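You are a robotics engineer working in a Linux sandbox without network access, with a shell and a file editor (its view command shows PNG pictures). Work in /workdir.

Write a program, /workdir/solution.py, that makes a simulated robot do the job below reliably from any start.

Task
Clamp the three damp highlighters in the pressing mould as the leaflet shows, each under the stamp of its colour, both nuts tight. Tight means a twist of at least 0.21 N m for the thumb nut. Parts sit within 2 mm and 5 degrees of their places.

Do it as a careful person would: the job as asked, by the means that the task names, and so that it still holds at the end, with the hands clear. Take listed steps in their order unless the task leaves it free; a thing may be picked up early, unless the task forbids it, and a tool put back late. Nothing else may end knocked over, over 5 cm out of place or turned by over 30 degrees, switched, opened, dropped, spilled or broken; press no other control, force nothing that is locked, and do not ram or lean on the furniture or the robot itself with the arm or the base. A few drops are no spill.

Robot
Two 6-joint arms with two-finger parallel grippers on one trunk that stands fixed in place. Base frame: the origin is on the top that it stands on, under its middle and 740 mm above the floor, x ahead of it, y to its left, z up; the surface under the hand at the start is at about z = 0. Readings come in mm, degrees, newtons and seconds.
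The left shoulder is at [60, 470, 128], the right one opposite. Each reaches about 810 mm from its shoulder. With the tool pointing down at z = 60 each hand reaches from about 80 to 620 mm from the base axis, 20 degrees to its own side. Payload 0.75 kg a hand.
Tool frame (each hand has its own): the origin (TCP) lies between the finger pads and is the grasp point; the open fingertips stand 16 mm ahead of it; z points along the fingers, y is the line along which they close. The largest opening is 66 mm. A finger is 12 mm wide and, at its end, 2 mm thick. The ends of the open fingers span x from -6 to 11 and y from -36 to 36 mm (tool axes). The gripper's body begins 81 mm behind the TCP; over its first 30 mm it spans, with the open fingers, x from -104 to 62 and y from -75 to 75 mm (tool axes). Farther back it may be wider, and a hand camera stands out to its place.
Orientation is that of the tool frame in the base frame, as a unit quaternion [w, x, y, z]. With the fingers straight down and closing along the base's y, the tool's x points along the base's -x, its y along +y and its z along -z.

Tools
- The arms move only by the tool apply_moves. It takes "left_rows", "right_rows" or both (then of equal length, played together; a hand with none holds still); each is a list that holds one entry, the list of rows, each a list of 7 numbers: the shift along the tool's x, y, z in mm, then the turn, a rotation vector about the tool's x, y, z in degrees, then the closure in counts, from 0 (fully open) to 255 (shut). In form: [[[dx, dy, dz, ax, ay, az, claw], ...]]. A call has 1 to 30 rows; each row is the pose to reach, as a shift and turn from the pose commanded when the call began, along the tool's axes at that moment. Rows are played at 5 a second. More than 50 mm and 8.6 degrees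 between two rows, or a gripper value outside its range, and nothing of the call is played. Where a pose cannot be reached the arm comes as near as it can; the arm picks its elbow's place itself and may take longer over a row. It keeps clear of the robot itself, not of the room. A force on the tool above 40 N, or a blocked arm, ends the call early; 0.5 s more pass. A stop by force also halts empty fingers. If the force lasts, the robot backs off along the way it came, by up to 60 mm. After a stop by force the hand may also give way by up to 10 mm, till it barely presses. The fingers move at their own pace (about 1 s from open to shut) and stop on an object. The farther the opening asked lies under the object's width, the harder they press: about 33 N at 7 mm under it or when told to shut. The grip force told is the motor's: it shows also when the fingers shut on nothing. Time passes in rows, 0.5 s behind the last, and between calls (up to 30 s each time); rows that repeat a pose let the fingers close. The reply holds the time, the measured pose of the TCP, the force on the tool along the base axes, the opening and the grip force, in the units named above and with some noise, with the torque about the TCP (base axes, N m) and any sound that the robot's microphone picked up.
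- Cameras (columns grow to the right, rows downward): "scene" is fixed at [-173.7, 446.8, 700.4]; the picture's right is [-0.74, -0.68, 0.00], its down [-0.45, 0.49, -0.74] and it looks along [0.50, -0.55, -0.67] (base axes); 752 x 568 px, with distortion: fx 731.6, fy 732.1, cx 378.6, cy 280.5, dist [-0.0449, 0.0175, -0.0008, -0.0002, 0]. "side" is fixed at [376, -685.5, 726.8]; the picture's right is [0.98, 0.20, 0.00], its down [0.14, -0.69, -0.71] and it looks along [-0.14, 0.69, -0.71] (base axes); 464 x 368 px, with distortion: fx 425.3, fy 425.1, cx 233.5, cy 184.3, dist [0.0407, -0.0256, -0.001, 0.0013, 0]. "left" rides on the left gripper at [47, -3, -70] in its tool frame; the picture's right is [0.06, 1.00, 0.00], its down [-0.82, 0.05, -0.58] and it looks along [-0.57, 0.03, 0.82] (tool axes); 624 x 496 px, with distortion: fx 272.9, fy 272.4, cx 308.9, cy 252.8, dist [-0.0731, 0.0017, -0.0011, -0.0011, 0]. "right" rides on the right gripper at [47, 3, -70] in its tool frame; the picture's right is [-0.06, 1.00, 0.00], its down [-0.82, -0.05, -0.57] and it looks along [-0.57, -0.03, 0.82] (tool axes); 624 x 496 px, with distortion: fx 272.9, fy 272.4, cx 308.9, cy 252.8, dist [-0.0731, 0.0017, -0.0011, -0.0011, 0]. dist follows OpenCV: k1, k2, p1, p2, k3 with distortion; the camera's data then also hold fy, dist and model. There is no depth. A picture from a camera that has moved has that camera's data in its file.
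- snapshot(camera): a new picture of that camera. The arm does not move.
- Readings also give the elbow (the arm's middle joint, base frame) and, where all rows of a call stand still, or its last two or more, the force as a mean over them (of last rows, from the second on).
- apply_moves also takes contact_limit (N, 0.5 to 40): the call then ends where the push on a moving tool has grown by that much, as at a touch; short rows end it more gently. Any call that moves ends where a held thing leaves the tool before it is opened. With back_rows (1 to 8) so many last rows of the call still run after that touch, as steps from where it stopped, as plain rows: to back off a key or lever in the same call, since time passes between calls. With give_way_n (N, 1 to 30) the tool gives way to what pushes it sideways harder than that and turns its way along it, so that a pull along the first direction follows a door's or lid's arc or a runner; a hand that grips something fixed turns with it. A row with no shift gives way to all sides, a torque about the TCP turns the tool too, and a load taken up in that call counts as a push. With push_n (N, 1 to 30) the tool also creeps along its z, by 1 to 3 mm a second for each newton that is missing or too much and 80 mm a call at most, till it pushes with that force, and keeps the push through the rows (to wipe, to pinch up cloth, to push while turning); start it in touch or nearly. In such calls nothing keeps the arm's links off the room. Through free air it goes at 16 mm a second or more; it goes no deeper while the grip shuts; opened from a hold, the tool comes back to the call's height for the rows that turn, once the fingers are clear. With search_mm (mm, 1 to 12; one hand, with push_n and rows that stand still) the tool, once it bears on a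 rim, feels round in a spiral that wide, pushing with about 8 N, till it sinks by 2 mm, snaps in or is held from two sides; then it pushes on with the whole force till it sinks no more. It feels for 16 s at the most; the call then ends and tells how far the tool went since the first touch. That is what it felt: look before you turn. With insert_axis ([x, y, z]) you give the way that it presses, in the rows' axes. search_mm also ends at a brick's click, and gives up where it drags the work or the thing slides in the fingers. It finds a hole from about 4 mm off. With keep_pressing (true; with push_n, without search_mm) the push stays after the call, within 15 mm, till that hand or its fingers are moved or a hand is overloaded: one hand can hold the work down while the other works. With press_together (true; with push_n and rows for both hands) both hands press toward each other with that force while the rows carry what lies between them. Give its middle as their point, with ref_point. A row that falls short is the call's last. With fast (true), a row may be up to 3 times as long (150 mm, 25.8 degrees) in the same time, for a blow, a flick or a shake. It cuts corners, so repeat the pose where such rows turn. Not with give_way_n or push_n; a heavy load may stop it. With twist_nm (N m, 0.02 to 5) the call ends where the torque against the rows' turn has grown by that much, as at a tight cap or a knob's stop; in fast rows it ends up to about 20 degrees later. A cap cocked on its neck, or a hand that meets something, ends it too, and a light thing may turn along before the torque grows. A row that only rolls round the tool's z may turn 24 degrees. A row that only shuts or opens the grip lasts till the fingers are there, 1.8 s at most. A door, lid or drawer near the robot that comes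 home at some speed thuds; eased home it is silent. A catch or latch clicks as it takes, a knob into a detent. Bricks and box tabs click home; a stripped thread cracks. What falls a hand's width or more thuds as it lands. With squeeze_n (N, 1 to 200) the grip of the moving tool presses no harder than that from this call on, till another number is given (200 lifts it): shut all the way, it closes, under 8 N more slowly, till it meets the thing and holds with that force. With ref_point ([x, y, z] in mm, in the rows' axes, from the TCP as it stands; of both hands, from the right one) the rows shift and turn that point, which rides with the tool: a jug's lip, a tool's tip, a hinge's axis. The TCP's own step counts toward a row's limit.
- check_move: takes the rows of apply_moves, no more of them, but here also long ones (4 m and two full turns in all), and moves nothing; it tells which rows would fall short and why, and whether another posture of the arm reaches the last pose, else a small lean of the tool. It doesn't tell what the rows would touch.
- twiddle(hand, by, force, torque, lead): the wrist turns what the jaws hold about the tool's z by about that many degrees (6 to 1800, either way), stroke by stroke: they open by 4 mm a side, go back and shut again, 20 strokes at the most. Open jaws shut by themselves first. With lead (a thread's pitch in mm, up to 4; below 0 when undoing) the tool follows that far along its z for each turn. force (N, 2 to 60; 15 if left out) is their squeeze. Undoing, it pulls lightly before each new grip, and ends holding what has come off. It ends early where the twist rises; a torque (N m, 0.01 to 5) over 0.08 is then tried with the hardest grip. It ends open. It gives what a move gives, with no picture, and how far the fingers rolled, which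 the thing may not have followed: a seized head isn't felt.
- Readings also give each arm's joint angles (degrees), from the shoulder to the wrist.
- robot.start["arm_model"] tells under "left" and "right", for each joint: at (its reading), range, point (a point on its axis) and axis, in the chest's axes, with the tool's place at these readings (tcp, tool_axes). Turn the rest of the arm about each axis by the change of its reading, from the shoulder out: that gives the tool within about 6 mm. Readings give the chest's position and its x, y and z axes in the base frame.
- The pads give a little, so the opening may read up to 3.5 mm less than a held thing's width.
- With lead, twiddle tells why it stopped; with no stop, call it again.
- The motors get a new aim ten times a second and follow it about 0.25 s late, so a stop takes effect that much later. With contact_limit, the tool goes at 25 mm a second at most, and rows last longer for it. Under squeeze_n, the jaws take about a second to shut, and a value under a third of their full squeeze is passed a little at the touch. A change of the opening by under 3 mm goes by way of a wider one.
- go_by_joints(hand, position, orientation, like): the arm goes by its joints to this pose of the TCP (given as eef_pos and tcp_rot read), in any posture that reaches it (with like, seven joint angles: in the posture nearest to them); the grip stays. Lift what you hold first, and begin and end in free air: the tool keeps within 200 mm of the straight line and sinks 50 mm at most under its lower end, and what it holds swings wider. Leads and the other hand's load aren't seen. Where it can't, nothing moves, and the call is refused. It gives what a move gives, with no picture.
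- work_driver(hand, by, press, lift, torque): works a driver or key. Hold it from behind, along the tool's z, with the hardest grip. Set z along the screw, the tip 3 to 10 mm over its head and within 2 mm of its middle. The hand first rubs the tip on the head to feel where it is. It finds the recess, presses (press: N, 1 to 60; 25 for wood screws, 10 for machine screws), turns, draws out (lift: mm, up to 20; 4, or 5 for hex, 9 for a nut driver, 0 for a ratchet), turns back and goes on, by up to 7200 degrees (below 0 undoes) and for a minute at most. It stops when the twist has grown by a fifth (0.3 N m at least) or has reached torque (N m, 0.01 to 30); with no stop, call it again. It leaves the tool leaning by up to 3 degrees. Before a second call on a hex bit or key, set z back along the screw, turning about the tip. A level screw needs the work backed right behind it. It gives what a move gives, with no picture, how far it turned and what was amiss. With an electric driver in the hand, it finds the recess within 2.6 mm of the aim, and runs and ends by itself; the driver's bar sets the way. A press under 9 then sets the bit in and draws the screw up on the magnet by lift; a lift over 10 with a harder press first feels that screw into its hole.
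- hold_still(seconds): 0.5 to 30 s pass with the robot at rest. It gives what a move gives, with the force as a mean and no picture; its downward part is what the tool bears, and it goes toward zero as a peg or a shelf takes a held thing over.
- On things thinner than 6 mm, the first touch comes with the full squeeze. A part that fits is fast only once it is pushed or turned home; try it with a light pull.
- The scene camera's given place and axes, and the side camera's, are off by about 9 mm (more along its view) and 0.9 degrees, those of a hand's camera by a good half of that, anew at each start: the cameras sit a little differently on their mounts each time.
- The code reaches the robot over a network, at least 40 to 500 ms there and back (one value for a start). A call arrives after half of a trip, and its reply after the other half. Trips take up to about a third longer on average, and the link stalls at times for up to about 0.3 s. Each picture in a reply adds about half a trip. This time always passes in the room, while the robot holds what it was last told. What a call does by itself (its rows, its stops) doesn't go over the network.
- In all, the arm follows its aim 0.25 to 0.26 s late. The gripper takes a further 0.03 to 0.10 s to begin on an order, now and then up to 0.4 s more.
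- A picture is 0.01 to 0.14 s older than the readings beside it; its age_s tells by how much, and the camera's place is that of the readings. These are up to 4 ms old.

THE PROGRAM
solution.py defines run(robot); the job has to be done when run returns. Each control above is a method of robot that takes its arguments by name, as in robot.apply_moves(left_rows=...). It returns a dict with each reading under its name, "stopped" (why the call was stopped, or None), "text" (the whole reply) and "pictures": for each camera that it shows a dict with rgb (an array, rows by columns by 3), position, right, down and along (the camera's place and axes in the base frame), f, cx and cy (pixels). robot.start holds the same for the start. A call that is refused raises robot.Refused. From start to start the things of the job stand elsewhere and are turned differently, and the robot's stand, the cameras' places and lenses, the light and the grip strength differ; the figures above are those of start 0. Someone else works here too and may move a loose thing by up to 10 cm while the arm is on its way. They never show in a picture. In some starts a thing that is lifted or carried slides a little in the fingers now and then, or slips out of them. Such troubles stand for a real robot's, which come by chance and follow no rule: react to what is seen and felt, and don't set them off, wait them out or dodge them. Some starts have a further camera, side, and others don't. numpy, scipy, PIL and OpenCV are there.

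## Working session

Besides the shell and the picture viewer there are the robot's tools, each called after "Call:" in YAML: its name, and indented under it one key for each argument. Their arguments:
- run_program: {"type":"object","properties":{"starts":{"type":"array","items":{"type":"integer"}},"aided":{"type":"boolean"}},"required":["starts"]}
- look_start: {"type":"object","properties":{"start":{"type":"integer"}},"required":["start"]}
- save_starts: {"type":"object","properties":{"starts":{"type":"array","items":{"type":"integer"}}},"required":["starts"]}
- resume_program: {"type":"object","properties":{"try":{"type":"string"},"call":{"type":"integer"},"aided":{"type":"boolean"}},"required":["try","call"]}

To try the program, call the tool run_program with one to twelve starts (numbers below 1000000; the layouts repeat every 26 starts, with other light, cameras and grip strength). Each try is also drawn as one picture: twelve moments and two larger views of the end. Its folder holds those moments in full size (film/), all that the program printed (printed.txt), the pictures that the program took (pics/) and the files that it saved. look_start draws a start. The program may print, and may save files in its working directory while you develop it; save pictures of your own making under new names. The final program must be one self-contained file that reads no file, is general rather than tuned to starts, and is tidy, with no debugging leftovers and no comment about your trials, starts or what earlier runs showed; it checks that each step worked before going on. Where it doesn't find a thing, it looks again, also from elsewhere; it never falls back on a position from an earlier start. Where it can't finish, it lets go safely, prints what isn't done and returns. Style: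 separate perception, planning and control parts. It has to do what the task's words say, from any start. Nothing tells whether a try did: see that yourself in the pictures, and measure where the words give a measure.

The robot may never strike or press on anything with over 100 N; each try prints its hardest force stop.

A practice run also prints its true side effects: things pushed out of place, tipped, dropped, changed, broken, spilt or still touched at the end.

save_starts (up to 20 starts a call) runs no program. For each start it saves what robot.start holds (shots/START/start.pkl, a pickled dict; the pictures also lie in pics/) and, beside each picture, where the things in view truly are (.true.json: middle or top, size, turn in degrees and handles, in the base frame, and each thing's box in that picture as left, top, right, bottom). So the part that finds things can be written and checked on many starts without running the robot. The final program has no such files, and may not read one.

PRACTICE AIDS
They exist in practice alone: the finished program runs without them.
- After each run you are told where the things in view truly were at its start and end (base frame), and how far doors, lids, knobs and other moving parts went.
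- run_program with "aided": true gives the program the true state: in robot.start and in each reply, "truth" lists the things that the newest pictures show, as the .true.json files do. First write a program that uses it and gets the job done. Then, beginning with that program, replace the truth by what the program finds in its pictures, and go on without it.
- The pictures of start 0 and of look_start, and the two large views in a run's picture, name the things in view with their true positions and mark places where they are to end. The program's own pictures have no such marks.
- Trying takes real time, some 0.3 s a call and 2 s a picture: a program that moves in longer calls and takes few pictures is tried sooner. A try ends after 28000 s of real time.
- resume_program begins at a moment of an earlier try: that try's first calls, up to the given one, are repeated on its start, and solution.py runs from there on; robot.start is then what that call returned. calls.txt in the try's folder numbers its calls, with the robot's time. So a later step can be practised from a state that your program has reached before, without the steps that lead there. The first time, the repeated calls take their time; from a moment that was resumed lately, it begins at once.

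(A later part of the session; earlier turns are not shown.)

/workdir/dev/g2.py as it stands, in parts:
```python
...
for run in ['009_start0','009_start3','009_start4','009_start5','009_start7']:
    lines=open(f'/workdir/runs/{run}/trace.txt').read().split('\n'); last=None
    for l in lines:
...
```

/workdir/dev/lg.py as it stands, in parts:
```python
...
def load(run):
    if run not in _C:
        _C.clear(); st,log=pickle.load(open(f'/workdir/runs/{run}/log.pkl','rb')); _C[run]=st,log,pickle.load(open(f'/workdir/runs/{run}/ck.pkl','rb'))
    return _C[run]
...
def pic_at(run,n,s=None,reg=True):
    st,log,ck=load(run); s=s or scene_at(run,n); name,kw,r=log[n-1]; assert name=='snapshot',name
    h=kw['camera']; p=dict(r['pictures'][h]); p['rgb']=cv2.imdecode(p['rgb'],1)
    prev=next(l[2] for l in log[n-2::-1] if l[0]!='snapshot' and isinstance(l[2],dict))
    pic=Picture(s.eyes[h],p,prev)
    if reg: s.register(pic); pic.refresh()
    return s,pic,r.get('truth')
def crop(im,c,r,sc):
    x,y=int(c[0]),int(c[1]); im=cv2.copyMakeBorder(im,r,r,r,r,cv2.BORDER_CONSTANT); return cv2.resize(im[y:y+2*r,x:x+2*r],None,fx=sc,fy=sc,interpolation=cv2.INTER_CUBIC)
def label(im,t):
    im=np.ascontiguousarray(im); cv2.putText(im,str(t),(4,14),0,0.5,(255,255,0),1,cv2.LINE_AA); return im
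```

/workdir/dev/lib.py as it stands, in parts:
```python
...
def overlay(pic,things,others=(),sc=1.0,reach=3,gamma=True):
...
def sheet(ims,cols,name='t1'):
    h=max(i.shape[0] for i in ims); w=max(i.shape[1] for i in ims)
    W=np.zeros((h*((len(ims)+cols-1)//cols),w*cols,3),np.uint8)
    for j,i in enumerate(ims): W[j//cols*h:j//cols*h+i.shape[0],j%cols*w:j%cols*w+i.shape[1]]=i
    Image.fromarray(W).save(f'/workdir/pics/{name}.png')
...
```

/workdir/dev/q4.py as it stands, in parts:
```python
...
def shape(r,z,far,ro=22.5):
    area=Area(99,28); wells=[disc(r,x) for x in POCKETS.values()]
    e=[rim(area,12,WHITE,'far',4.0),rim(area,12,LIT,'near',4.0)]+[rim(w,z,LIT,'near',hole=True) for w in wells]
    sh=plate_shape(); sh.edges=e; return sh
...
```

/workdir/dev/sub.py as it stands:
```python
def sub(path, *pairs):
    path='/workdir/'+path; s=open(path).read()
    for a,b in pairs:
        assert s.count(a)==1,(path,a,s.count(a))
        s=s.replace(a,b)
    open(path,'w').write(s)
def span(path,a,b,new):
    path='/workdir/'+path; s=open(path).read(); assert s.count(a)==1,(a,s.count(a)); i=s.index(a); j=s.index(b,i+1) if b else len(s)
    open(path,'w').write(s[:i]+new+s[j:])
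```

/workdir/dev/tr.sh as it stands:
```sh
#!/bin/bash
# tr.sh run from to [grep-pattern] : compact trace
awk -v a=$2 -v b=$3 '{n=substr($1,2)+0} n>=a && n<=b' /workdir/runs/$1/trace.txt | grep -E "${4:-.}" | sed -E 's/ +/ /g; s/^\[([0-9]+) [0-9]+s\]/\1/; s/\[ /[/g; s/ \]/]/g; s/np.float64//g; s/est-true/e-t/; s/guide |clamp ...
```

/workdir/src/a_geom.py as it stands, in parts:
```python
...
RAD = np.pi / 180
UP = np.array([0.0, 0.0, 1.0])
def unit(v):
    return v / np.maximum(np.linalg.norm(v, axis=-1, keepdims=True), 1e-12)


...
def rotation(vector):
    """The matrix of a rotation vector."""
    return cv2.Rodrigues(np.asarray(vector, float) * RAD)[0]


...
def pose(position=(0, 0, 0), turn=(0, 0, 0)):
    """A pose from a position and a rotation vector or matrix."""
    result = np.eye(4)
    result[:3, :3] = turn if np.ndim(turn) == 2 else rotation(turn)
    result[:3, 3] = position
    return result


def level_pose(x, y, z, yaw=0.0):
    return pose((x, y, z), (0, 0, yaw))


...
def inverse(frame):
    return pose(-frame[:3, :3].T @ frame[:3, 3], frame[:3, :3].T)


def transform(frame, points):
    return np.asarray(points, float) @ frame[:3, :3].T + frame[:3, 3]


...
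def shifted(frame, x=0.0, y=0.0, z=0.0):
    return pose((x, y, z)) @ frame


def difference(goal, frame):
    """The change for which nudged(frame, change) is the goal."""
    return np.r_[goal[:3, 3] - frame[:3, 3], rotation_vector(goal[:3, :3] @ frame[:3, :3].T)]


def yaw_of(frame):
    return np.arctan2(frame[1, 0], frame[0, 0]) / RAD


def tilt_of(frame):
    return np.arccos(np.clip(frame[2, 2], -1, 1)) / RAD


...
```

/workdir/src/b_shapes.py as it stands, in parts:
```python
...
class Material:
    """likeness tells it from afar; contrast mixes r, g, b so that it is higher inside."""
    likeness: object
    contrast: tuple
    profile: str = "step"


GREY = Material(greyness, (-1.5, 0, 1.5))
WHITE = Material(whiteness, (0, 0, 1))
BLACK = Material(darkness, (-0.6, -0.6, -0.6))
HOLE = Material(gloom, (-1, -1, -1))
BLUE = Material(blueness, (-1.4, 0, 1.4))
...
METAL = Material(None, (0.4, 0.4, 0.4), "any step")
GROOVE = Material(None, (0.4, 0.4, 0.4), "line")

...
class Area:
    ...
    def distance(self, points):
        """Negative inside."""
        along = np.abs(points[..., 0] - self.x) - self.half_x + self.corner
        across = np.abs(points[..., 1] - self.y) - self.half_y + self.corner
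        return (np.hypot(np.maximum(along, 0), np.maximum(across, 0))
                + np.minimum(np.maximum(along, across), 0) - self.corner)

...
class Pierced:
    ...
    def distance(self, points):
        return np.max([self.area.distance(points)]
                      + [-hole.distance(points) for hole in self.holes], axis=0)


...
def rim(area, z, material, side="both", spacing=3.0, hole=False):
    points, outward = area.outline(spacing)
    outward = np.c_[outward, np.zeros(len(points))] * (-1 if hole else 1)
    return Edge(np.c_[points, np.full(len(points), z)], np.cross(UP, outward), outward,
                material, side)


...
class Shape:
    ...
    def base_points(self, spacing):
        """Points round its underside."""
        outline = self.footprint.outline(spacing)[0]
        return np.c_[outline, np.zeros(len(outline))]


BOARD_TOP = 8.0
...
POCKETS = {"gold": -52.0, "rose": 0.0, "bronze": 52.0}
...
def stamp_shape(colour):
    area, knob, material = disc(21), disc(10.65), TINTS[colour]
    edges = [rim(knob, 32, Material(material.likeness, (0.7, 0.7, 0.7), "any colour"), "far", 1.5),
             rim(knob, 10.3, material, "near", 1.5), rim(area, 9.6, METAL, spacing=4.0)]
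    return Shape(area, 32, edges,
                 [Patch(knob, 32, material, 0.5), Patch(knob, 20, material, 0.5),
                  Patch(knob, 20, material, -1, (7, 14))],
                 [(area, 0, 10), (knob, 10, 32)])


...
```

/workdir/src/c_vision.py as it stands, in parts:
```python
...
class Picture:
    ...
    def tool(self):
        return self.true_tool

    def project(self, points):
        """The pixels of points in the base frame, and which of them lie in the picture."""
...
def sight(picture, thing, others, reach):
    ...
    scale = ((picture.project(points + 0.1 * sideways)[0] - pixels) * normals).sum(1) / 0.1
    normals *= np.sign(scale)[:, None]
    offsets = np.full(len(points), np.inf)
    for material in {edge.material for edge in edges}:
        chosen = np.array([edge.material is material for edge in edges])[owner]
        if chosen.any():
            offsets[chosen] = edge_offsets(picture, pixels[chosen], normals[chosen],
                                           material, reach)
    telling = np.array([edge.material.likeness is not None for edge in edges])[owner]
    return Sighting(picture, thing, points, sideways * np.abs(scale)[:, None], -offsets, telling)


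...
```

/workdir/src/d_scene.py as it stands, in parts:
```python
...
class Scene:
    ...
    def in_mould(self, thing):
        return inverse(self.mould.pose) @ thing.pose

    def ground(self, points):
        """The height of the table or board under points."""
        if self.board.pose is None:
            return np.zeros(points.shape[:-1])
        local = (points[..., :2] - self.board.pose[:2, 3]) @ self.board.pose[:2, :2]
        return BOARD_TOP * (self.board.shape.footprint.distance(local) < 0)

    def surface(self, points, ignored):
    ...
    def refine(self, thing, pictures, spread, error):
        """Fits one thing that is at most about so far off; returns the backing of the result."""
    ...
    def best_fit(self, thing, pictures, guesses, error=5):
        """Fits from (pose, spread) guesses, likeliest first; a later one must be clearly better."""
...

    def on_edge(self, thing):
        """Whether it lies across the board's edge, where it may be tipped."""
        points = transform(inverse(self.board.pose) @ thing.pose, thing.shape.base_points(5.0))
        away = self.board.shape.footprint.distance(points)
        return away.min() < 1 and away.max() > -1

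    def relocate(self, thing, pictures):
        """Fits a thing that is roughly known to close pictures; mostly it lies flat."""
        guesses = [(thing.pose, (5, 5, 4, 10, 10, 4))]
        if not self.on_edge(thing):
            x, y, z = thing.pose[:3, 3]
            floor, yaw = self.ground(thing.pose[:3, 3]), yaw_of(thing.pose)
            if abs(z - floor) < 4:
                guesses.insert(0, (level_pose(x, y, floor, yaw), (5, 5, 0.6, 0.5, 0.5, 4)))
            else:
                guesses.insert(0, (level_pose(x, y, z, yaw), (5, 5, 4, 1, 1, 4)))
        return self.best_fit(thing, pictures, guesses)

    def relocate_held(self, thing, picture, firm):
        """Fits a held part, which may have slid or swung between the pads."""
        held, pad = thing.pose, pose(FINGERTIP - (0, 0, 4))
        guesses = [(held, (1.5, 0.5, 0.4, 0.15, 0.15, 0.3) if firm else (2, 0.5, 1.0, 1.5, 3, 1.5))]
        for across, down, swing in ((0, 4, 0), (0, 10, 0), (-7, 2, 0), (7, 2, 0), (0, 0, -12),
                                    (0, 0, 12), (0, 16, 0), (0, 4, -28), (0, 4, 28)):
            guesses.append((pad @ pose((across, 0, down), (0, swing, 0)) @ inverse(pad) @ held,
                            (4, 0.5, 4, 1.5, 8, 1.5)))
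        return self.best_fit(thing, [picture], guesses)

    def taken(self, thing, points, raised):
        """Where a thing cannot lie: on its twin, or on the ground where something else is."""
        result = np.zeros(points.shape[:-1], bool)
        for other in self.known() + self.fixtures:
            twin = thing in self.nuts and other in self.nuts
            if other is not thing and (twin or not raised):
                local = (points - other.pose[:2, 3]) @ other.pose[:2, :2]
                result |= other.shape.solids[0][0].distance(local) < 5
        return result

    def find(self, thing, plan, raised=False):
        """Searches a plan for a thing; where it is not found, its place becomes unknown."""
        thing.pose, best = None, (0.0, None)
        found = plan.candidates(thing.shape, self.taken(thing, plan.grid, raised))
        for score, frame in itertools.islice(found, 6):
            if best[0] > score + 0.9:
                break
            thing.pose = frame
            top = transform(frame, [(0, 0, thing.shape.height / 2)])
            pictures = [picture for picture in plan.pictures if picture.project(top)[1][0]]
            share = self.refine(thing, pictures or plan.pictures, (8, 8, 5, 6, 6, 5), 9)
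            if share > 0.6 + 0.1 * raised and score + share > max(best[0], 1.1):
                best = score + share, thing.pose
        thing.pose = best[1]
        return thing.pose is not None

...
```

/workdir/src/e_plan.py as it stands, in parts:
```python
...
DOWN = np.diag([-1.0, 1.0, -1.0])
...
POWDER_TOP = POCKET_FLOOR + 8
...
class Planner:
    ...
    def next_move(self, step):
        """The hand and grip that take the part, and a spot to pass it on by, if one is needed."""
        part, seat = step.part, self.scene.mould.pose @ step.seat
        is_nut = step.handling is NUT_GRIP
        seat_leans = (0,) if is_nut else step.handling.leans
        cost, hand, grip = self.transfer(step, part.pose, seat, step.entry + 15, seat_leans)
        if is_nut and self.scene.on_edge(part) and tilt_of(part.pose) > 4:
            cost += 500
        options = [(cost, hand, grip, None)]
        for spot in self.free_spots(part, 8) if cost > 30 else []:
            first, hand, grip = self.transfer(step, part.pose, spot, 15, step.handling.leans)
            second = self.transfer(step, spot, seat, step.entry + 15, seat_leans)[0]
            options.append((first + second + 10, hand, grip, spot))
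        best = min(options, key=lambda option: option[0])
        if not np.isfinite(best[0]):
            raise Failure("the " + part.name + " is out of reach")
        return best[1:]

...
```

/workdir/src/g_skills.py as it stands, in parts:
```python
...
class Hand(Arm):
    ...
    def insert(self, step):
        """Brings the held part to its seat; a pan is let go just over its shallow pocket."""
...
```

```bash
cd /workdir; W=170 dev/tr.sh 020_start116 0 170 'gold stamp|SETB' | head -24; echo; W=170 dev/tr.sh 020_start118 0 215 'gold stamp|SETB|UNSET' | head -30
```

```text
14 find gold stamp () [160.1 -199.6 -2.2] yaw 1.6 tilt [-16.5 0.7] | e-t [5.4 4.6 -7.9] ttilt 17 tz [-1.0, 44.0]
124 === STEP 4 gold stamp cpu 21.21
124 choose gold stamp right lean 8 spot None
127 reloc gold stamp 0.77 [157.9 -193.3 -0.4] yaw 75.6 tilt [-9.6 -11.1] | e-t [5.3 7.6 -6.] ttilt 17 tz [-1.0, 44.0]
129 reloc gold stamp 0.62 [159.2 -193.2 3.7] yaw 76.6 tilt [-14.7 -14.7] | e-t [5.1 6.7 -2.4] ttilt 17 tz [-1.0, 44.0]
129 SETBACK the gold stamp has moved
133 find gold stamp (False,) [153.8 -194.3 -1.2] yaw -0.3 tilt [-3.6 -8.4] | e-t [2.8 7.4 -6.4] ttilt 17 tz [-1.0, 44.0]
133 choose gold stamp right lean 8 spot None
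136 reloc gold stamp 0.55 [155.1 -192.9 -1.3] yaw 75.4 tilt [-5.5 -11.7] | e-t [3.5 7.8 -6.7] ttilt 17 tz [-1.0, 44.0]
136 find gold stamp (False,) None 
136 find gold stamp (True,) None 
136 find gold stamp (True,) None 
136 find gold stamp (True,) None 
136 find gold stamp (True,) None 
136 SETBACK the gold stamp is not where it was
140 find gold stamp (False,) [154.2 -194.6 -0.9] yaw -0.2 tilt [-4.6 -7.8] | e-t [2.9 7.3 -6.1] ttilt 17 tz [-1.0, 44.0]
140 choose gold stamp right lean 8 spot None
143 reloc gold stamp 0.77 [156.2 -191.1 0.8] yaw 76.0 tilt [-9. -17.3] | e-t [3.7 8.1 -5.2] ttilt 17 tz [-1.0, 44.0]
145 reloc gold stamp 0.60 [158.9 -192.6 5.] yaw 77.7 tilt [-14.8 -17.8] | e-t [4.8 6.4 -1.3] ttilt 17 tz [-1.0, 44.0]
145 SETBACK the gold stamp has moved
149 find gold stamp (False,) [154.6 -193.6 -3.6] yaw -0.3 tilt [-3.3 -9.7] | e-t [3.6 7.7 -8.9] ttilt 17 tz [-1.0, 44.0]
149 choose gold stamp right lean 8 spot None
152 reloc gold stamp 0.68 [153.5 -191.4 -2.7] yaw 74.6 tilt [-2.1 -13.1] | e-t [2.9 8.9 -8.2] ttilt 17 tz [-1.0, 44.0]
152 find gold stamp (False,) [154.9 -193.8 -1.5] yaw -0.3 tilt [-4.4 -9.9] | e-t [3.7 7.5 -6.8] ttilt 17 tz [-1.0, 44.0]

14 find gold stamp () None 
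30 find gold stamp () [145.4 -169.5 5.5] yaw -0.1 tilt [-5.3 -0.1] | e-t [-5.1 1.4 0.4] ttilt 16 tz [-2.0, 44.0]
55 UNSETTLED [0.8 0.9] 0.45 1.30
110 SETBACK the plate has moved
149 === STEP 4 gold stamp cpu 24.76
149 choose gold stamp right lean 0 spot None
153 reloc gold stamp 0.73 [144.7 -166.4 8.] yaw 75.4 tilt [-8.5 -7.9] | e-t [-6.7 2.4 2.7] ttilt 16 tz [-2.0, 44.0]
153 find gold stamp (False,) [142.8 -164.6 -3.9] yaw -0.3 tilt [-2.2 -4.2] | e-t [-6.8 5.2 -8.9] ttilt 16 tz [-2.0, 44.0]
155 reloc gold stamp 0.75 [145.5 -159.5 1.1] yaw 75.6 tilt [-9. -16.3] | e-t [-6. 6.9 -4.8] ttilt 16 tz [-2.0, 44.0]
168 UNSETTLED [4.5 6.] 0.90 0.90
168 SETBACK the gold stamp was missed
172 find gold stamp (False,) [142.8 -160.2 -3.] yaw -0.0 tilt [-1.5 -9.2] | e-t [-6.6 6.3 -8.2] ttilt 16 tz [-2.0, 44.0]
172 choose gold stamp right lean 0 spot None
175 reloc gold stamp 0.82 [143. -157.6 -3.4] yaw 75.2 tilt [-3.2 -12.3] | e-t [-6.9 7.9 -8.8] ttilt 16 tz [-2.0, 44.0]
177 reloc gold stamp 0.52 [145.7 -159.3 2.] yaw 76.1 tilt [-7.8 -12.3] | e-t [-5.5 6.2 -3.5] ttilt 16 tz [-2.0, 44.0]
177 SETBACK the gold stamp has moved
181 find gold stamp (False,) [144.4 -161.4 -0.1] yaw 0.3 tilt [-6.5 -6.4] | e-t [-6.4 5.8 -5.3] ttilt 16 tz [-2.0, 44.0]
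181 choose gold stamp right lean 0 spot None
184 reloc gold stamp 0.73 [146.7 -160.3 0.7] yaw 76.6 tilt [-10.2 -10.4] | e-t [-5.1 5.8 -4.8] ttilt 16 tz [-2.0, 44.0]
184 find gold stamp (False,) [145. -160.4 -3.9] yaw -0.0 tilt [-4.2 -7.] | e-t [-5.1 6.6 -9.] ttilt 16 tz [-2.0, 44.0]
186 reloc gold stamp 0.77 [146.2 -159.8 0.3] yaw 76.3 tilt [-9.6 -11.7] | e-t [-5.5 5.9 -5.2] ttilt 16 tz [-2.0, 44.0]
198 UNSETTLED [3.3 4.6] 0.90 0.90
198 SETBACK the gold stamp was missed
202 find gold stamp (False,) [142.8 -157.4 -2.5] yaw -0.1 tilt [-1.4 -10.1] | e-t [-6.6 6.7 -7.7] ttilt 16 tz [-2.0, 44.0]
202 choose gold stamp right lean 0 spot None
205 reloc gold stamp 0.77 [142.9 -156.4 -0.2] yaw 75.0 tilt [-2. -11.9] | e-t [-6.7 7.3 -5.5] ttilt 16 tz [-2.0, 44.0]
207 reloc gold stamp 0.58 [144.8 -156.2 3.3] yaw 75.6 tilt [-5.7 -14.7] | e-t [-5.8 6.7 -2.3] ttilt 16 tz [-2.0, 44.0]
207 SETBACK the gold stamp has moved
211 find gold stamp (False,) [143.8 -157.9 -4.6] yaw -0.0 tilt [-4. -5.2] | e-t [-6.4 7.6 -9.7] ttilt 16 tz [-2.0, 44.0]
211 choose gold stamp right lean 0 spot None
```

```bash
cd /workdir; cat > dev/q5.py <<'E'
exec(open('/workdir/dev/lg.py').read())
ims=[]
for run,ns,g in (('020_start116',(127,129,133),(154,-204,6)),('020_start118',(153,155,172),(150,-168,6))):
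    for n in ns:
        s,pic,T=pic_at(run,n); t=s.stamps['gold']
        x=[x for x in T if x['name']=='gold stamp'][0]
        t.pose=pose(g,(0,-16,0))
        c=pic.project(transform(t.pose,[(0,0,14)]))[0][0]
        r=int(45*273/distance(pic.camera,t.pose))
        raw=np.clip(pic.rgb/pic.eye.grey*95,0,255).astype(np.uint8)
        ims.append(label(cv2.resize(crop(raw,c,r,1),(400,400),interpolation=cv2.INTER_CUBIC),f'{run[-3:]} {n}'))
        print(x,s.board.pose[:3,3],s.mould.pose[:3,3])
sheet(ims,3)
E
python3 dev/q5.py
```

```text
{'name': 'gold stamp', 'centre': [150.0, -204.0, 21.0], 'size': [42.0, 42.0, 32.0], 'yaw': -169.0, 'tilt': 17, 'foot_top_z': [-1.0, 44.0]} [303.65  -6.    -0.  ] [298.01  -5.82   8.06]
{'name': 'gold stamp', 'centre': [150.0, -204.0, 21.0], 'size': [42.0, 42.0, 32.0], 'yaw': -169.0, 'tilt': 17, 'foot_top_z': [-1.0, 44.0]} [303.58  -5.96  -0.  ] [298.02  -6.08   8.05]
{'name': 'gold stamp', 'centre': [150.0, -204.0, 21.0], 'size': [42.0, 42.0, 32.0], 'yaw': -169.0, 'tilt': 17, 'foot_top_z': [-1.0, 44.0]} [303.38  -6.03  -0.  ] [297.87  -5.76   8.07]
{'name': 'gold stamp', 'centre': [149.0, -171.0, 21.0], 'size': [42.0, 42.0, 32.0], 'yaw': -113.0, 'tilt': 16, 'foot_top_z': [-2.0, 44.0]} [295.51  -7.76  -0.  ] [289.95  -7.27   8.16]
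{'name': 'gold stamp', 'centre': [149.0, -171.0, 21.0], 'size': [42.0, 42.0, 32.0], 'yaw': -113.0, 'tilt': 16, 'foot_top_z': [-2.0, 44.0]} [295.68  -7.8   -0.  ] [289.9   -7.2    8.14]
{'name': 'gold stamp', 'centre': [149.0, -169.0, 21.0], 'size': [42.0, 42.0, 32.0], 'yaw': -113.0, 'tilt': 16, 'foot_top_z': [-2.0, 44.0]} [295.5   -7.91  -0.  ] [290.    -7.28   8.16]
```

View /workdir/pics/t1.png

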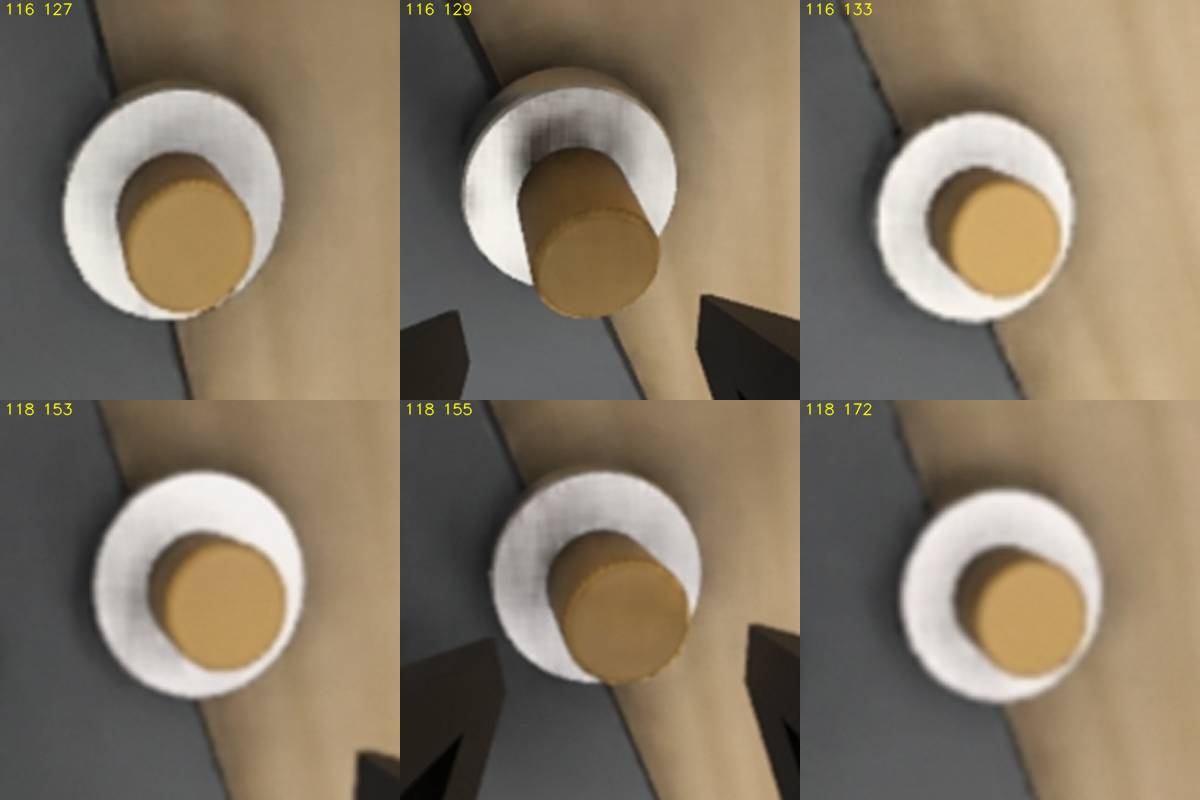

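```bash
cd /workdir; cat > dev/q5.py <<'E'
exec(open('/workdir/dev/lg.py').read())
ims=[]
def show(pic,t,tag):
    c=pic.project(transform(t.pose,[(0,0,14)]))[0][0]; r=int(36*273/distance(pic.camera,t.pose)); sc=4
    im=overlay(pic,[t],sc=sc)
    return label(cv2.resize(crop(im,c*sc,r*sc,1),(320,320),interpolation=cv2.INTER_AREA),tag)
for run,ns in (('020_start116',(127,129,133)),('020_start118',(153,155,172))):
    for n in ns:
        s,pic,T=pic_at(run,n); t=s.stamps['gold']; P0=t.pose.copy()
        x=[x for x in T if x['name']=='gold stamp'][0]; M=[x for x in T if x['name']=='mould base']
        off=np.r_[s.mould.pose[:2,3]-(295,-10),0]
        Tt=pose(np.array(x['centre'])+off,(0,-x['tilt'],0))@pose((0,0,-16))
        t.pose=Tt.copy(); b=s.refine(t,[pic],(5,5,4,10,10,4),3); ims.append(show(pic,t,f'{n} from true {b:.2f}')); print(n,'from true',b,difference(t.pose,Tt))
        t.pose=P0; b=s.relocate(t,[pic]); ims.append(show(pic,t,f'{n} reloc {b:.2f}')); print(n,'reloc',b,t.pose[:3,3]-Tt[:3,3],t.pose[:2,2]/RAD)
sheet(ims,4)
E
python3 dev/q5.py
```

```text
127 from true 0.9318181818181818 [ 2.37 -1.85 -0.34 -0.04 -0.49  0.04]
127 reloc 0.75 [ 0.23  6.52 -6.28] [ -9.4  -11.05]
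129 from true 1.0 [ 1.69 -2.82  0.88  1.03 -0.08  0.19]
129 reloc 0.9772727272727273 [ 1.73 -2.71  0.46] [-16.43  -0.16]
133 from true 0.9318181818181818 [-1.18  5.    0.57 12.13  4.62  0.35]
133 reloc 0.8409090909090909 [-1.68  7.07 -8.41] [ -8.42 -12.59]
153 from true 0.7045454545454546 [-3.16  2.8   1.41  9.11  6.61  0.35]
153 reloc 0.7045454545454546 [-3.78  2.07  2.42] [-8.31 -8.21]
155 from true 0.9772727272727273 [ 0.72 -0.75 -0.25  1.09  0.02  0.01]
155 reloc 0.6136363636363636 [-2.22  0.47 -0.37] [-10.18  -4.37]
172 from true 0.6590909090909091 [-4.29  1.39  3.2   8.57  9.33 -0.06]
172 reloc 0.8863636363636364 [ 0.36 -0.97 -0.87] [-14.69  -0.63]
```

View /workdir/pics/t1.png

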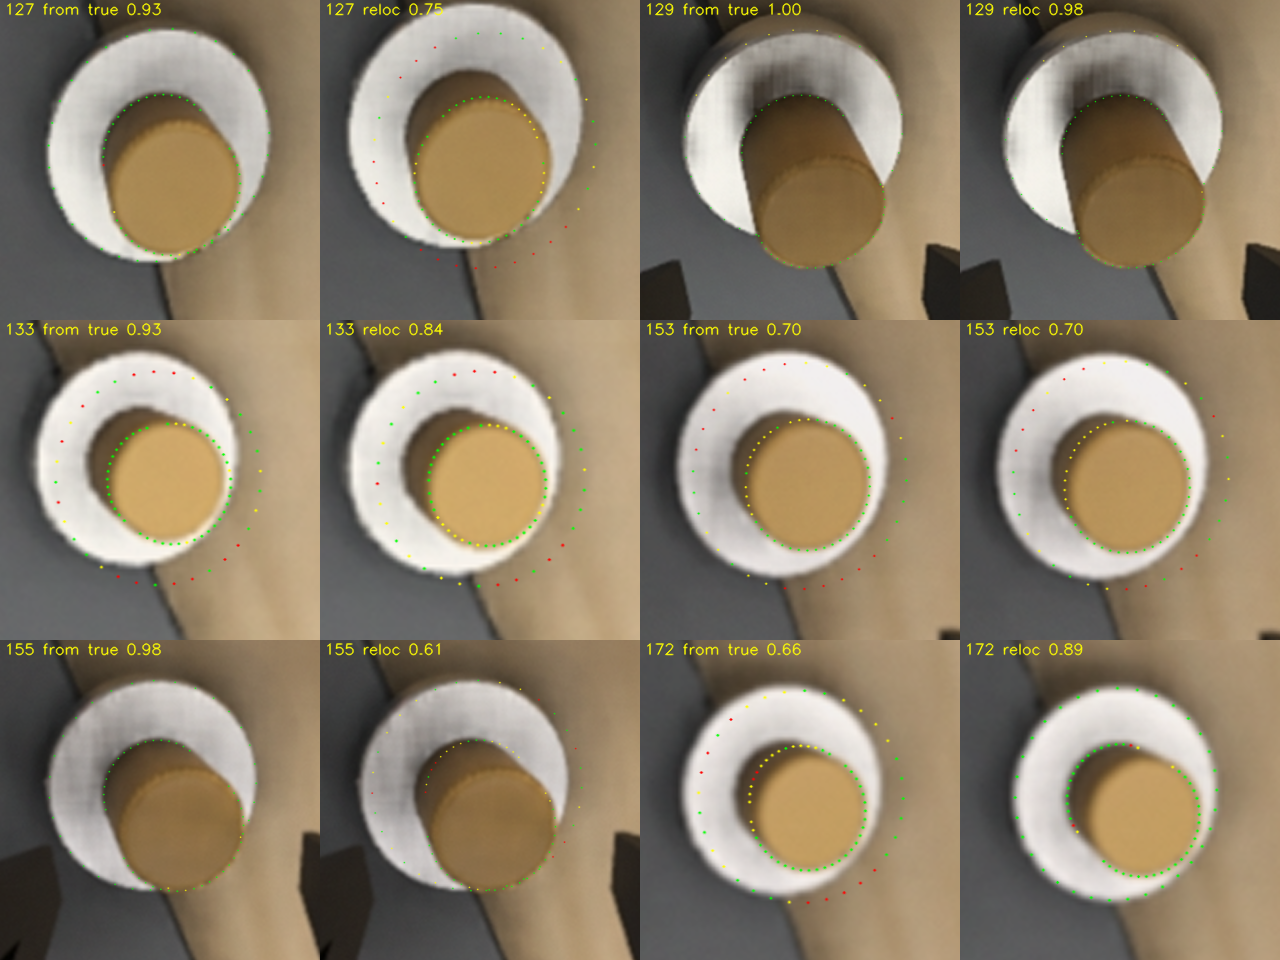

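```bash
cd /workdir; cp -r src /tmp/src_020; python3 - <<'E'
exec(open('/workdir/dev/sub.py').read())
sub('src/b_shapes.py',
('''    """likeness tells it from afar; contrast mixes r, g, b so that it is higher inside."""
    likeness: object
    contrast: tuple
    profile: str = "step"
''','''    """likeness tells it from afar; contrast mixes r, g, b so that it is higher inside."""
    likeness: object
    contrast: tuple
    profile: str = "step"
    plain: bool = False   # its edges always show, though it has no colour to tell it by

    @property
    def telling(self):
        return self.plain or self.likeness is not None
'''),
('''GROOVE =''','''POLISHED = Material(None, (0.4, 0.4, 0.4), "any colour", True)
GROOVE ='''),
('rim(area, 9.6, METAL, spacing=4.0)]','rim(area, 9.6, POLISHED, spacing=4.0)]'))
sub('src/c_vision.py',('edge.material.likeness is not None for edge in edges','edge.material.telling for edge in edges'))
span('src/d_scene.py','    def on_edge(self','    def relocate_held','''    def on_edge(self, thing):
        """Whether it lies across the board's edge, where it may be tipped."""
        points = transform(inverse(self.board.pose) @ thing.pose, thing.shape.base_points(5.0))
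        away = self.board.shape.footprint.distance(points)
        return away.min() < 1 and away.max() > -1

    def tipped(self, thing):
        """Its pose if it rests on the board's edge and on the table, with its top where it is."""
        def beyond(points):
            return self.board.shape.footprint.distance(transform(inverse(self.board.pose), points))

        height, upright = thing.shape.height, rotation((0, 0, yaw_of(thing.pose)))
        top, angle = transform(thing.pose, (0, 0, height)), 0.0
        outward = unit(beyond(top + 0.1 * np.eye(3)) - beyond(top))
        extent = (thing.shape.base_points(2.0) @ upright.T @ outward).max()
        for _ in range(6):
            foot = top - outward * height * np.sin(angle)
            angle = np.arcsin(BOARD_TOP / max(extent + beyond(foot), 2.5 * BOARD_TOP))
        return pose((*foot[:2], extent * np.sin(angle)),
                    rotation(np.cross(UP, outward) * angle / RAD) @ upright)

    def ways_to_lie(self, thing):
        """Guesses at the pose of a thing that is roughly known; the last one leaves all open."""
        (x, y, z), yaw = thing.pose[:3, 3], yaw_of(thing.pose)
        floor, flat = self.ground(thing.pose[:3, 3]), (5, 5, 0.6, 0.5, 0.5, 4)
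        if z > BOARD_TOP + 4:
            guesses = [(level_pose(x, y, z, yaw), (5, 5, 4, 1, 1, 4))]
        elif self.on_edge(thing):
            guesses = [(self.tipped(thing), (5, 5, 1, 2, 2, 4)), (level_pose(x, y, floor, yaw), flat)]
            guesses = guesses[::-1] if floor else guesses
        else:
            guesses = [(level_pose(x, y, floor, yaw), flat)]
        return guesses + [(thing.pose, (5, 5, 4, 10, 10, 4))]

    def relocate(self, thing, pictures):
        """Fits a thing that is roughly known to close pictures."""
        return self.best_fit(thing, pictures, self.ways_to_lie(thing))

''')
sub('src/d_scene.py',('''            share = self.refine(thing, pictures or plan.pictures, (8, 8, 5, 6, 6, 5), 9)
''','''            pictures = pictures or plan.pictures
            share = self.refine(thing, pictures, (8, 8, 5, 6, 6, 5), 9)
            if 0.4 < share < 0.85 and thing is not self.mould and thing is not self.leaflet:
                share = self.relocate(thing, pictures)
'''))
E
cat > dev/r1.py <<'E'
# stamps in logged close pictures: relocate from a perturbed guess
exec(open('/workdir/dev/lg.py').read())
import re
rng=np.random.default_rng(0)
for run in sys.argv[2:]:
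    tr=open(f'/workdir/runs/{run}/trace.txt').read().split('\n'); cnt={}
    for l in tr:
        m=re.match(r'\[(\d+) \d+s\]  reloc ('+sys.argv[1]+r') ([\d.]+) .*ttilt (\d+)',l)
        if not m: continue
        n,name,old,tt=int(m[1]),m[2],float(m[3]),int(m[4]); cnt[name]=cnt.get(name,0)+1
        if cnt[name]>(6 if tt>3 else 2): continue
        s,pic,T=pic_at(run,n); t=[t for t in s.parts if t.name==name][0]
        L=[x for x in T if name.replace('first ','').replace('second ','') in x['name']]
        x=min(L,key=lambda x:np.linalg.norm(np.array(x['centre'])-pic.tool()[:3,3]))
        M=load(run)[0]['truth']; M=[m for m in M if m['name']=='mould base'][0]
        off=np.r_[s.mould.pose[:2,3]-M['centre'][:2],0]; c=np.array(x['centre'])+off; res=[]
        if t.pose is None: continue
        yaw=yaw_of(t.pose)
        for k in range(3):
            t.pose=pose(c+rng.normal(0,2.5,3),rotation(np.r_[rng.normal(0,6 if len(t.shape.yaws)==1 else 1,2),0])@rotation((0,0,yaw)))@pose((0,0,-t.shape.height/2))
            b=s.relocate(t,[pic]); e=transform(t.pose,(0,0,t.shape.height/2))-c
            res.append(f'{b:.2f} {np.round(e,0).astype(int).tolist()} t{tilt_of(t.pose):.0f}')
        print(run[-3:],n,name,'tt',tt,'old',old,'|',' | '.join(res))
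E
python3 dev/r1.py '\w+ stamp' 020_start116 020_start118 019_start104 019_start105 019_start106 019_start108 020_start119 | sed 's/ stamp//'
```

```text
116 127 gold tt 17 old 0.77 | 0.95 [2, -2, 0] t18 | 0.30 [1, 3, 0] t18 | 0.39 [1, 0, -5] t3
116 129 gold tt 17 old 0.62 | 0.84 [2, -3, 1] t18 | 0.86 [2, -3, 1] t18 | 0.84 [2, -3, 1] t18
116 136 gold tt 17 old 0.55 | 0.96 [2, -2, 0] t17 | 0.44 [3, -3, 2] t24 | 0.24 [0, 4, 0] t17
116 143 gold tt 17 old 0.77 | 0.37 [3, -3, 2] t22 | 0.91 [2, -2, 0] t18 | 0.22 [2, 5, 1] t21
116 145 gold tt 17 old 0.6 | 0.80 [2, -2, 1] t17 | 0.83 [2, -2, 0] t16 | 0.31 [2, 5, -5] t0
116 152 gold tt 17 old 0.68 | 0.95 [2, -2, 0] t18 | 0.96 [2, -2, 0] t18 | 0.41 [-1, 0, -5] t0
118 153 gold tt 16 old 0.73 | 0.44 [-2, 3, -5] t0 | 0.49 [3, -1, -5] t0 | 0.44 [-2, 3, -5] t0
118 155 gold tt 16 old 0.75 | 0.99 [1, -1, 0] t16 | 0.97 [1, -1, 0] t17 | 0.47 [1, -2, 2] t21
118 175 gold tt 16 old 0.82 | 0.45 [2, 0, -5] t0 | 1.00 [1, -1, 0] t17 | 0.97 [1, -1, 0] t17
118 177 gold tt 16 old 0.52 | 0.32 [-1, 2, -5] t0 | 0.94 [1, -1, 0] t16 | 0.44 [2, -2, 1] t25
118 184 gold tt 16 old 0.73 | 0.97 [1, -1, 0] t17 | 0.46 [-1, 4, -5] t28 | 0.38 [-2, 0, -5] t0
118 186 gold tt 16 old 0.77 | 0.42 [2, -2, 2] t23 | 0.56 [1, -2, 2] t12 | 0.93 [1, -2, 0] t17
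104 152 gold tt 0 old 0.91 | 0.97 [0, 0, 0] t0 | 0.97 [0, 0, 0] t0 | 0.97 [0, 0, 0] t0
104 154 gold tt 0 old 0.97 | 0.96 [0, 0, 1] t0 | 0.96 [0, 0, 1] t0 | 0.96 [0, 0, 1] t0
104 175 rose tt 20 old 0.98 | 0.99 [0, 0, 0] t18 | 0.99 [0, 0, 1] t18 | 0.97 [0, 0, 1] t18
104 177 rose tt 20 old 0.94 | 0.93 [1, -1, 1] t20 | 0.81 [0, 0, 1] t17 | 0.45 [2, 2, 1] t22
104 203 bronze tt 0 old 0.95 | 0.96 [0, 0, 0] t0 | 0.96 [0, 0, 0] t0 | 0.96 [0, 0, 0] t0
104 205 bronze tt 0 old 0.98 | 0.95 [0, 0, 0] t0 | 0.95 [0, 0, 0] t0 | 0.95 [0, 0, 0] t0
105 133 gold tt 0 old 0.95 | 0.58 [4, -2, -3] t16 | 0.96 [0, 0, 0] t1 | 0.96 [0, 0, -1] t2
105 135 gold tt 0 old 0.91 | 0.94 [0, 1, 1] t0 | 0.94 [0, 1, 1] t0 | 0.95 [0, 1, 1] t0
105 158 rose tt 0 old 0.98 | 0.99 [-1, -1, 0] t1 | 0.99 [-1, -1, 0] t1 | 0.99 [-1, -1, 0] t1
105 160 rose tt 0 old 0.98 | 0.93 [-2, -1, 1] t1 | 0.93 [-2, -1, 1] t1 | 0.93 [-2, -1, 1] t1
105 190 bronze tt 14 old 0.95 | 0.91 [-1, -1, 2] t15 | 0.91 [-1, -1, 2] t15 | 0.90 [-1, -1, 2] t15
105 192 bronze tt 14 old 0.97 | 0.96 [-1, -1, 2] t15 | 0.96 [-1, -1, 2] t15 | 0.97 [-1, -1, 2] t15
106 140 gold tt 0 old 0.91 | 0.95 [1, 2, -1] t1 | 0.95 [1, 2, 0] t0 | 0.95 [1, 2, 0] t0
106 142 gold tt 0 old 0.95 | 0.99 [0, 2, 0] t0 | 0.99 [0, 2, 0] t0 | 0.99 [0, 1, 0] t0
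106 167 rose tt 14 old 0.98 | 0.92 [-4, -1, 2] t13 | 0.94 [-4, -1, 2] t12 | 0.92 [-3, -1, 2] t12
106 169 rose tt 14 old 0.92 | 0.90 [-4, -1, 2] t13 | 0.59 [-4, 0, 1] t6 | 0.90 [-4, -1, 2] t13
106 194 bronze tt 0 old 0.93 | 0.95 [-1, 0, 0] t0 | 0.95 [-1, 0, 0] t0 | 0.95 [-1, 0, 0] t0
106 196 bronze tt 0 old 0.93 | 0.95 [-2, 0, 0] t0 | 0.94 [-2, 0, 0] t0 | 0.94 [-2, 0, 0] t0
108 136 gold tt 0 old 0.91 | 0.91 [1, 0, 0] t0 | 0.91 [1, 0, 0] t0 | 0.91 [1, 0, 0] t0
108 138 gold tt 0 old 0.9 | 0.96 [0, 0, 0] t0 | 0.96 [0, 0, 0] t0 | 0.94 [0, 0, 0] t0
108 171 rose tt 0 old 1.0 | 1.00 [1, 0, 0] t1 | 1.00 [1, 0, 0] t1 | 1.00 [1, 0, 0] t1
108 173 rose tt 0 old 0.97 | 0.91 [1, 0, 1] t1 | 0.90 [1, 0, 1] t1 | 0.91 [1, 0, 1] t1
108 204 bronze tt 12 old 0.91 | 0.95 [1, 0, -1] t12 | 0.73 [1, -1, 3] t6 | 0.95 [1, -1, 0] t13
108 206 bronze tt 12 old 0.92 | 0.49 [0, 1, -4] t0 | 0.99 [1, -1, 0] t13 | 0.96 [1, -1, 0] t12
119 163 gold tt 18 old 1.0 | 0.97 [-1, 0, 1] t18 | 0.97 [-1, 0, 1] t18 | 0.97 [-1, 0, 1] t18
119 165 gold tt 18 old 0.88 | 0.85 [-1, 0, 1] t18 | 0.88 [-1, 0, 1] t18 | 0.85 [-1, 0, 1] t18
119 203 rose tt 0 old 0.91 | 0.95 [0, 0, 0] t1 | 0.95 [0, 0, 0] t1 | 0.96 [0, 0, 0] t1
119 205 rose tt 0 old 0.9 | 0.95 [-1, 0, 1] t0 | 0.95 [-1, 0, 1] t0 | 0.95 [-1, 0, 1] t0
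119 232 bronze tt 0 old 0.95 | 0.97 [0, 0, -1] t0 | 0.97 [0, 0, -1] t0 | 0.97 [0, 0, -1] t0
119 234 bronze tt 0 old 0.98 | 0.97 [0, 0, 0] t0 | 0.99 [0, 0, 0] t0 | 0.99 [0, 0, 0] t0
```

```bash
cd /workdir; python3 - <<'E'
exec(open('/workdir/dev/sub.py').read())
span('src/d_scene.py','    def on_edge(self','    def relocate_held','''    def beyond_edge(self, points):
        """How far outside the board's edge points lie."""
        return self.board.shape.footprint.distance(transform(inverse(self.board.pose), points))

    def on_edge(self, shape, frame):
        """Whether a shape lies across the board's edge, where it may be tipped."""
        away = self.beyond_edge(transform(frame, shape.base_points(5.0)))
        return away.min() < 1 and away.max() > -1

    def tipped(self, shape, frame):
        """The pose in which a shape rests on the board's edge and the table; its top stays put."""
        top, upright = transform(frame, (0, 0, shape.height)), rotation((0, 0, yaw_of(frame)))
        outward = unit(self.beyond_edge(top + 0.1 * np.eye(3)) - self.beyond_edge(top))
        extent, angle = (shape.base_points(2.0) @ upright.T @ outward).max(), 0.0
        for _ in range(6):
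            foot = top - outward * shape.height * np.sin(angle)
            angle = np.arcsin(BOARD_TOP / max(extent + self.beyond_edge(foot), 2.5 * BOARD_TOP))
        return pose((*foot[:2], extent * np.sin(angle)),
                    rotation(np.cross(UP, outward) * angle / RAD) @ upright)

    def ways_to_lie(self, shape, frame):
        """Guesses at how a shape rests near a pose: on something, flat or tipped."""
        (x, y, z), yaw = frame[:3, 3], yaw_of(frame)
        if z > BOARD_TOP + 4:
            return [(level_pose(x, y, z, yaw), (5, 5, 4, 1, 1, 4))]
        floor = self.ground(frame[:3, 3])
        guesses = [(level_pose(x, y, floor, yaw), (5, 5, 0.6, 0.5, 0.5, 4))]
        if self.on_edge(shape, frame):
            guesses.insert(int(floor > 0), (self.tipped(shape, frame), (5, 5, 1, 2, 2, 4)))
        return guesses

    def relocate(self, thing, pictures):
        """Fits a thing that is roughly known; failing that, it starts anew from all round."""
        rough, loose = thing.pose, (5, 5, 4, 10, 10, 4)
        share = self.best_fit(thing, pictures, self.ways_to_lie(thing.shape, rough) + [(rough, loose)])
        if share > 0.75:
            return share
        shifts = sorted(itertools.product(np.linspace(-7, 7, 5), repeat=2), key=np.linalg.norm)
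        guesses = [guess for shift in shifts
                   for guess in self.ways_to_lie(thing.shape, shifted(rough, *shift))]
        return self.best_fit(thing, pictures, [(thing.pose, loose)] + guesses, 0)

''')
sub('src/d_scene.py',('''        share = self.best_fit(thing, pictures, self.ways_to_lie(thing.shape, rough) + [(rough, loose)])
''','''        guesses = self.ways_to_lie(thing.shape, rough) + [(rough, loose)]
        share = self.best_fit(thing, pictures, guesses)
'''),
('''        """The height of the table or board under points."""
        if self.board.pose is None:
            return np.zeros(points.shape[:-1])
        local = (points[..., :2] - self.board.pose[:2, 3]) @ self.board.pose[:2, :2]
        return BOARD_TOP * (self.board.shape.footprint.distance(local) < 0)
''','''        """The height of the table or board under points."""
        if self.board.pose is None:
            return np.zeros(points.shape[:-1])
        return BOARD_TOP * (self.beyond_edge(points) < 0)
'''),
('''        return self.board.shape.footprint.distance(transform(inverse(self.board.pose), points))
''','''        local = (points[..., :2] - self.board.pose[:2, 3]) @ self.board.pose[:2, :2]
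        return self.board.shape.footprint.distance(local)
'''),
('if 0.4 < share < 0.85 and thing is not self.mould and thing is not self.leaflet:','if 0.3 < share < 0.8 and thing in self.parts and self.on_edge(thing.shape, frame):'))
sub('src/e_plan.py',('self.scene.on_edge(part) and','self.scene.on_edge(part.shape, part.pose) and'))
E
time python3 dev/r1.py '\w+ stamp' 020_start116 020_start118 019_start104 019_start105 019_start106 019_start108 | sed 's/ stamp//' | grep -v 'tt 0'
cat > dev/r2.py <<'E'
exec(open('/workdir/dev/lg.py').read())
import re
for run in sys.argv[1:]:
    tr=open(f'/workdir/runs/{run}/trace.txt').read().split('\n'); A=[];B=[]
    for l in tr:
        m=re.match(r'\[(\d+) \d+s\]  SEATED (\w+) stamp True',l)
        if m:
            s,pic,T=pic_at(run,int(m[1])); t=s.stamps[m[2]]; t.pose=s.mould.pose@pose((POCKETS[m[2]],0,POWDER_TOP))
            b=s.refine(t,[pic],(3,3,.1,.1,.1,2),4); A.append(f'{b:.2f} {np.round(s.in_mould(t)[:2,3]-(POCKETS[m[2]],0),1)}')
        m=re.match(r'\[(\d+) \d+s\]  held (\w+) stamp ([\d.]+) \[(.*?)\] yaw (\S+) tilt \[(.*?)\]',l)
        if m:
            s,pic,T=pic_at(run,int(m[1])); t=s.stamps[m[2]]; t.holder=pic.eye.hand; tl=np.array(m[6].split(),float)
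            t.pose=pose(turn=DOWN)@pose(np.array(m[4].split(),float),rotation((-tl[1],tl[0],0))@rotation((0,0,float(m[5]))))
            B.append(f'{m[3]}>{s.relocate_held(t,pic,True):.2f}')
    print(run[-3:],'seated',A); print('   held',' '.join(B))
E
python3 dev/r2.py 019_start104 019_start105 019_start106 019_start108 019_start110 020_start109 020_start111 020_start119
```

```text
116 127 gold tt 17 old 0.77 | 0.95 [2, -2, 0] t18 | 0.96 [2, -2, 0] t18 | 0.97 [2, -2, 0] t17
116 129 gold tt 17 old 0.62 | 0.86 [2, -3, 1] t18 | 0.86 [2, -3, 1] t18 | 0.84 [2, -3, 1] t18
116 136 gold tt 17 old 0.55 | 0.96 [2, -2, 0] t17 | 0.95 [2, -2, 0] t17 | 0.95 [2, -2, 0] t17
116 143 gold tt 17 old 0.77 | 0.90 [2, -2, 0] t18 | 0.91 [2, -2, 0] t18 | 0.91 [2, -2, 0] t18
116 145 gold tt 17 old 0.6 | 0.80 [2, -2, 1] t17 | 0.85 [2, -2, 0] t16 | 0.85 [2, -2, 1] t17
116 152 gold tt 17 old 0.68 | 0.95 [2, -2, 0] t18 | 0.96 [2, -2, 0] t18 | 0.97 [2, -2, 0] t17
118 153 gold tt 16 old 0.73 | 0.94 [0, -1, 0] t17 | 0.94 [0, -1, 0] t17 | 0.90 [1, -1, 1] t18
118 155 gold tt 16 old 0.75 | 0.99 [1, -1, 0] t16 | 0.97 [1, -1, 0] t17 | 0.97 [1, -1, 0] t16
118 175 gold tt 16 old 0.82 | 0.96 [1, -1, -1] t16 | 1.00 [1, -1, 0] t17 | 0.97 [1, -1, 0] t17
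118 177 gold tt 16 old 0.52 | 0.87 [1, -1, -1] t15 | 0.94 [1, -1, 0] t16 | 0.94 [1, -1, 0] t16
118 184 gold tt 16 old 0.73 | 0.97 [1, -1, 0] t17 | 0.97 [1, -1, 0] t17 | 0.97 [1, -1, 0] t17
118 186 gold tt 16 old 0.77 | 0.96 [1, -2, 0] t16 | 0.96 [1, -2, 0] t16 | 0.92 [1, -2, 0] t17
104 175 rose tt 20 old 0.98 | 0.99 [0, 0, 0] t18 | 0.99 [0, 0, 1] t18 | 0.97 [0, 0, 1] t18
104 177 rose tt 20 old 0.94 | 0.93 [1, -1, 1] t20 | 0.81 [0, 0, 1] t17 | 0.89 [1, -1, 2] t20
105 190 bronze tt 14 old 0.95 | 0.91 [-1, -1, 2] t15 | 0.91 [-1, -1, 2] t15 | 0.91 [-1, -1, 2] t15
105 192 bronze tt 14 old 0.97 | 0.96 [-1, -1, 2] t15 | 0.96 [-1, -1, 2] t15 | 0.97 [-1, -1, 2] t15
106 167 rose tt 14 old 0.98 | 0.92 [-4, -1, 2] t13 | 0.94 [-4, -1, 2] t12 | 0.92 [-3, -1, 2] t12
106 169 rose tt 14 old 0.92 | 0.90 [-4, -1, 2] t13 | 0.88 [-4, -1, 3] t13 | 0.90 [-4, -1, 2] t13
108 204 bronze tt 12 old 0.91 | 0.95 [1, 0, -1] t12 | 0.95 [1, 0, -1] t12 | 0.95 [1, -1, 0] t13
108 206 bronze tt 12 old 0.92 | 0.93 [1, -1, 0] t12 | 0.97 [1, -1, 0] t13 | 0.96 [1, -1, 0] t12
104 seated ['0.93 [-0.5  0.3]', '0.95 [-0.1  0.1]', '0.88 [-0.   0.2]']
   held 1.00>1.00 0.97>0.84 0.97>0.80 0.94>0.96 1.00>0.98 1.00>0.83 1.00>0.78 1.00>0.98 1.00>0.98 1.00>0.96 0.97>0.80 0.97>0.80 0.90>0.87 0.90>0.72 0.93>0.91
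105 seated ['0.90 [0.1 0.2]', '0.90 [0.1 0.5]', '0.91 [0.1 0.3]']
   held 0.90>0.93 1.00>0.87 1.00>0.89 0.90>0.89 0.97>0.93 1.00>0.84 1.00>0.88 1.00>0.96 1.00>0.89 0.97>0.83 1.00>0.85 0.97>0.96
106 seated ['0.96 [-0.6  0.2]', '0.95 [-0.6  0.3]', '0.91 [ 0.1 -0.1]']
   held 1.00>0.95 1.00>0.96 1.00>0.90 1.00>0.98 1.00>0.98 0.97>0.90 0.97>0.90 1.00>0.98 1.00>0.98 0.93>0.91 0.83>0.84 1.00>0.96
108 seated ['0.97 [-0.  -0.1]', '0.91 [-0.2  0. ]', '0.92 [0.1 0.2]']
   held 0.94>0.92 1.00>0.83 1.00>0.83 1.00>1.00 1.00>0.98 1.00>0.86 1.00>0.79 1.00>1.00 1.00>0.98 1.00>0.96 1.00>0.98 1.00>0.96
110 seated ['0.89 [ 0.  -0.1]', '0.96 [-0.3 -0. ]', '0.92 [-0.2  0.2]']
   held 0.87>0.91 1.00>0.87 1.00>0.87 1.00>0.96 1.00>1.00 1.00>0.84 1.00>0.98 1.00>1.00 0.65>0.73 0.74>0.78 0.76>0.76 0.68>0.79
109 seated ['0.95 [-0.1  0.5]', '0.84 [0.1 0.4]', '0.74 [-0.  -0.3]']
   held 1.00>0.96 0.91>0.79 1.00>0.77 1.00>0.98 0.90>0.96 1.00>0.79 1.00>0.81 0.97>0.96 1.00>0.96 0.97>0.90 0.97>0.79 0.91>0.88
111 seated ['0.97 [ 0.4 -1. ]', '0.88 [-0.9  0. ]', '0.93 [-0.9  0.5]']
   held 1.00>0.85 0.94>0.89 0.94>0.85 1.00>0.90 1.00>0.94 0.97>0.96 1.00>0.85 1.00>1.00 0.93>0.91 0.90>0.81 0.84>0.76 0.83>0.79
119 seated ['0.95 [0.1 0.2]', '0.82 [ 0.1 -0.6]', '0.89 [ 0.2 -0.1]']
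   held 1.00>0.96 1.00>0.83 1.00>0.80 1.00>0.91 1.00>0.78 1.00>0.93 1.00>0.80 1.00>0.96 0.97>0.98 1.00>0.92 1.00>0.81 1.00>0.98 1.00>0.90
real	0m16.660s
user	0m15.966s
sys	0m0.367s
```

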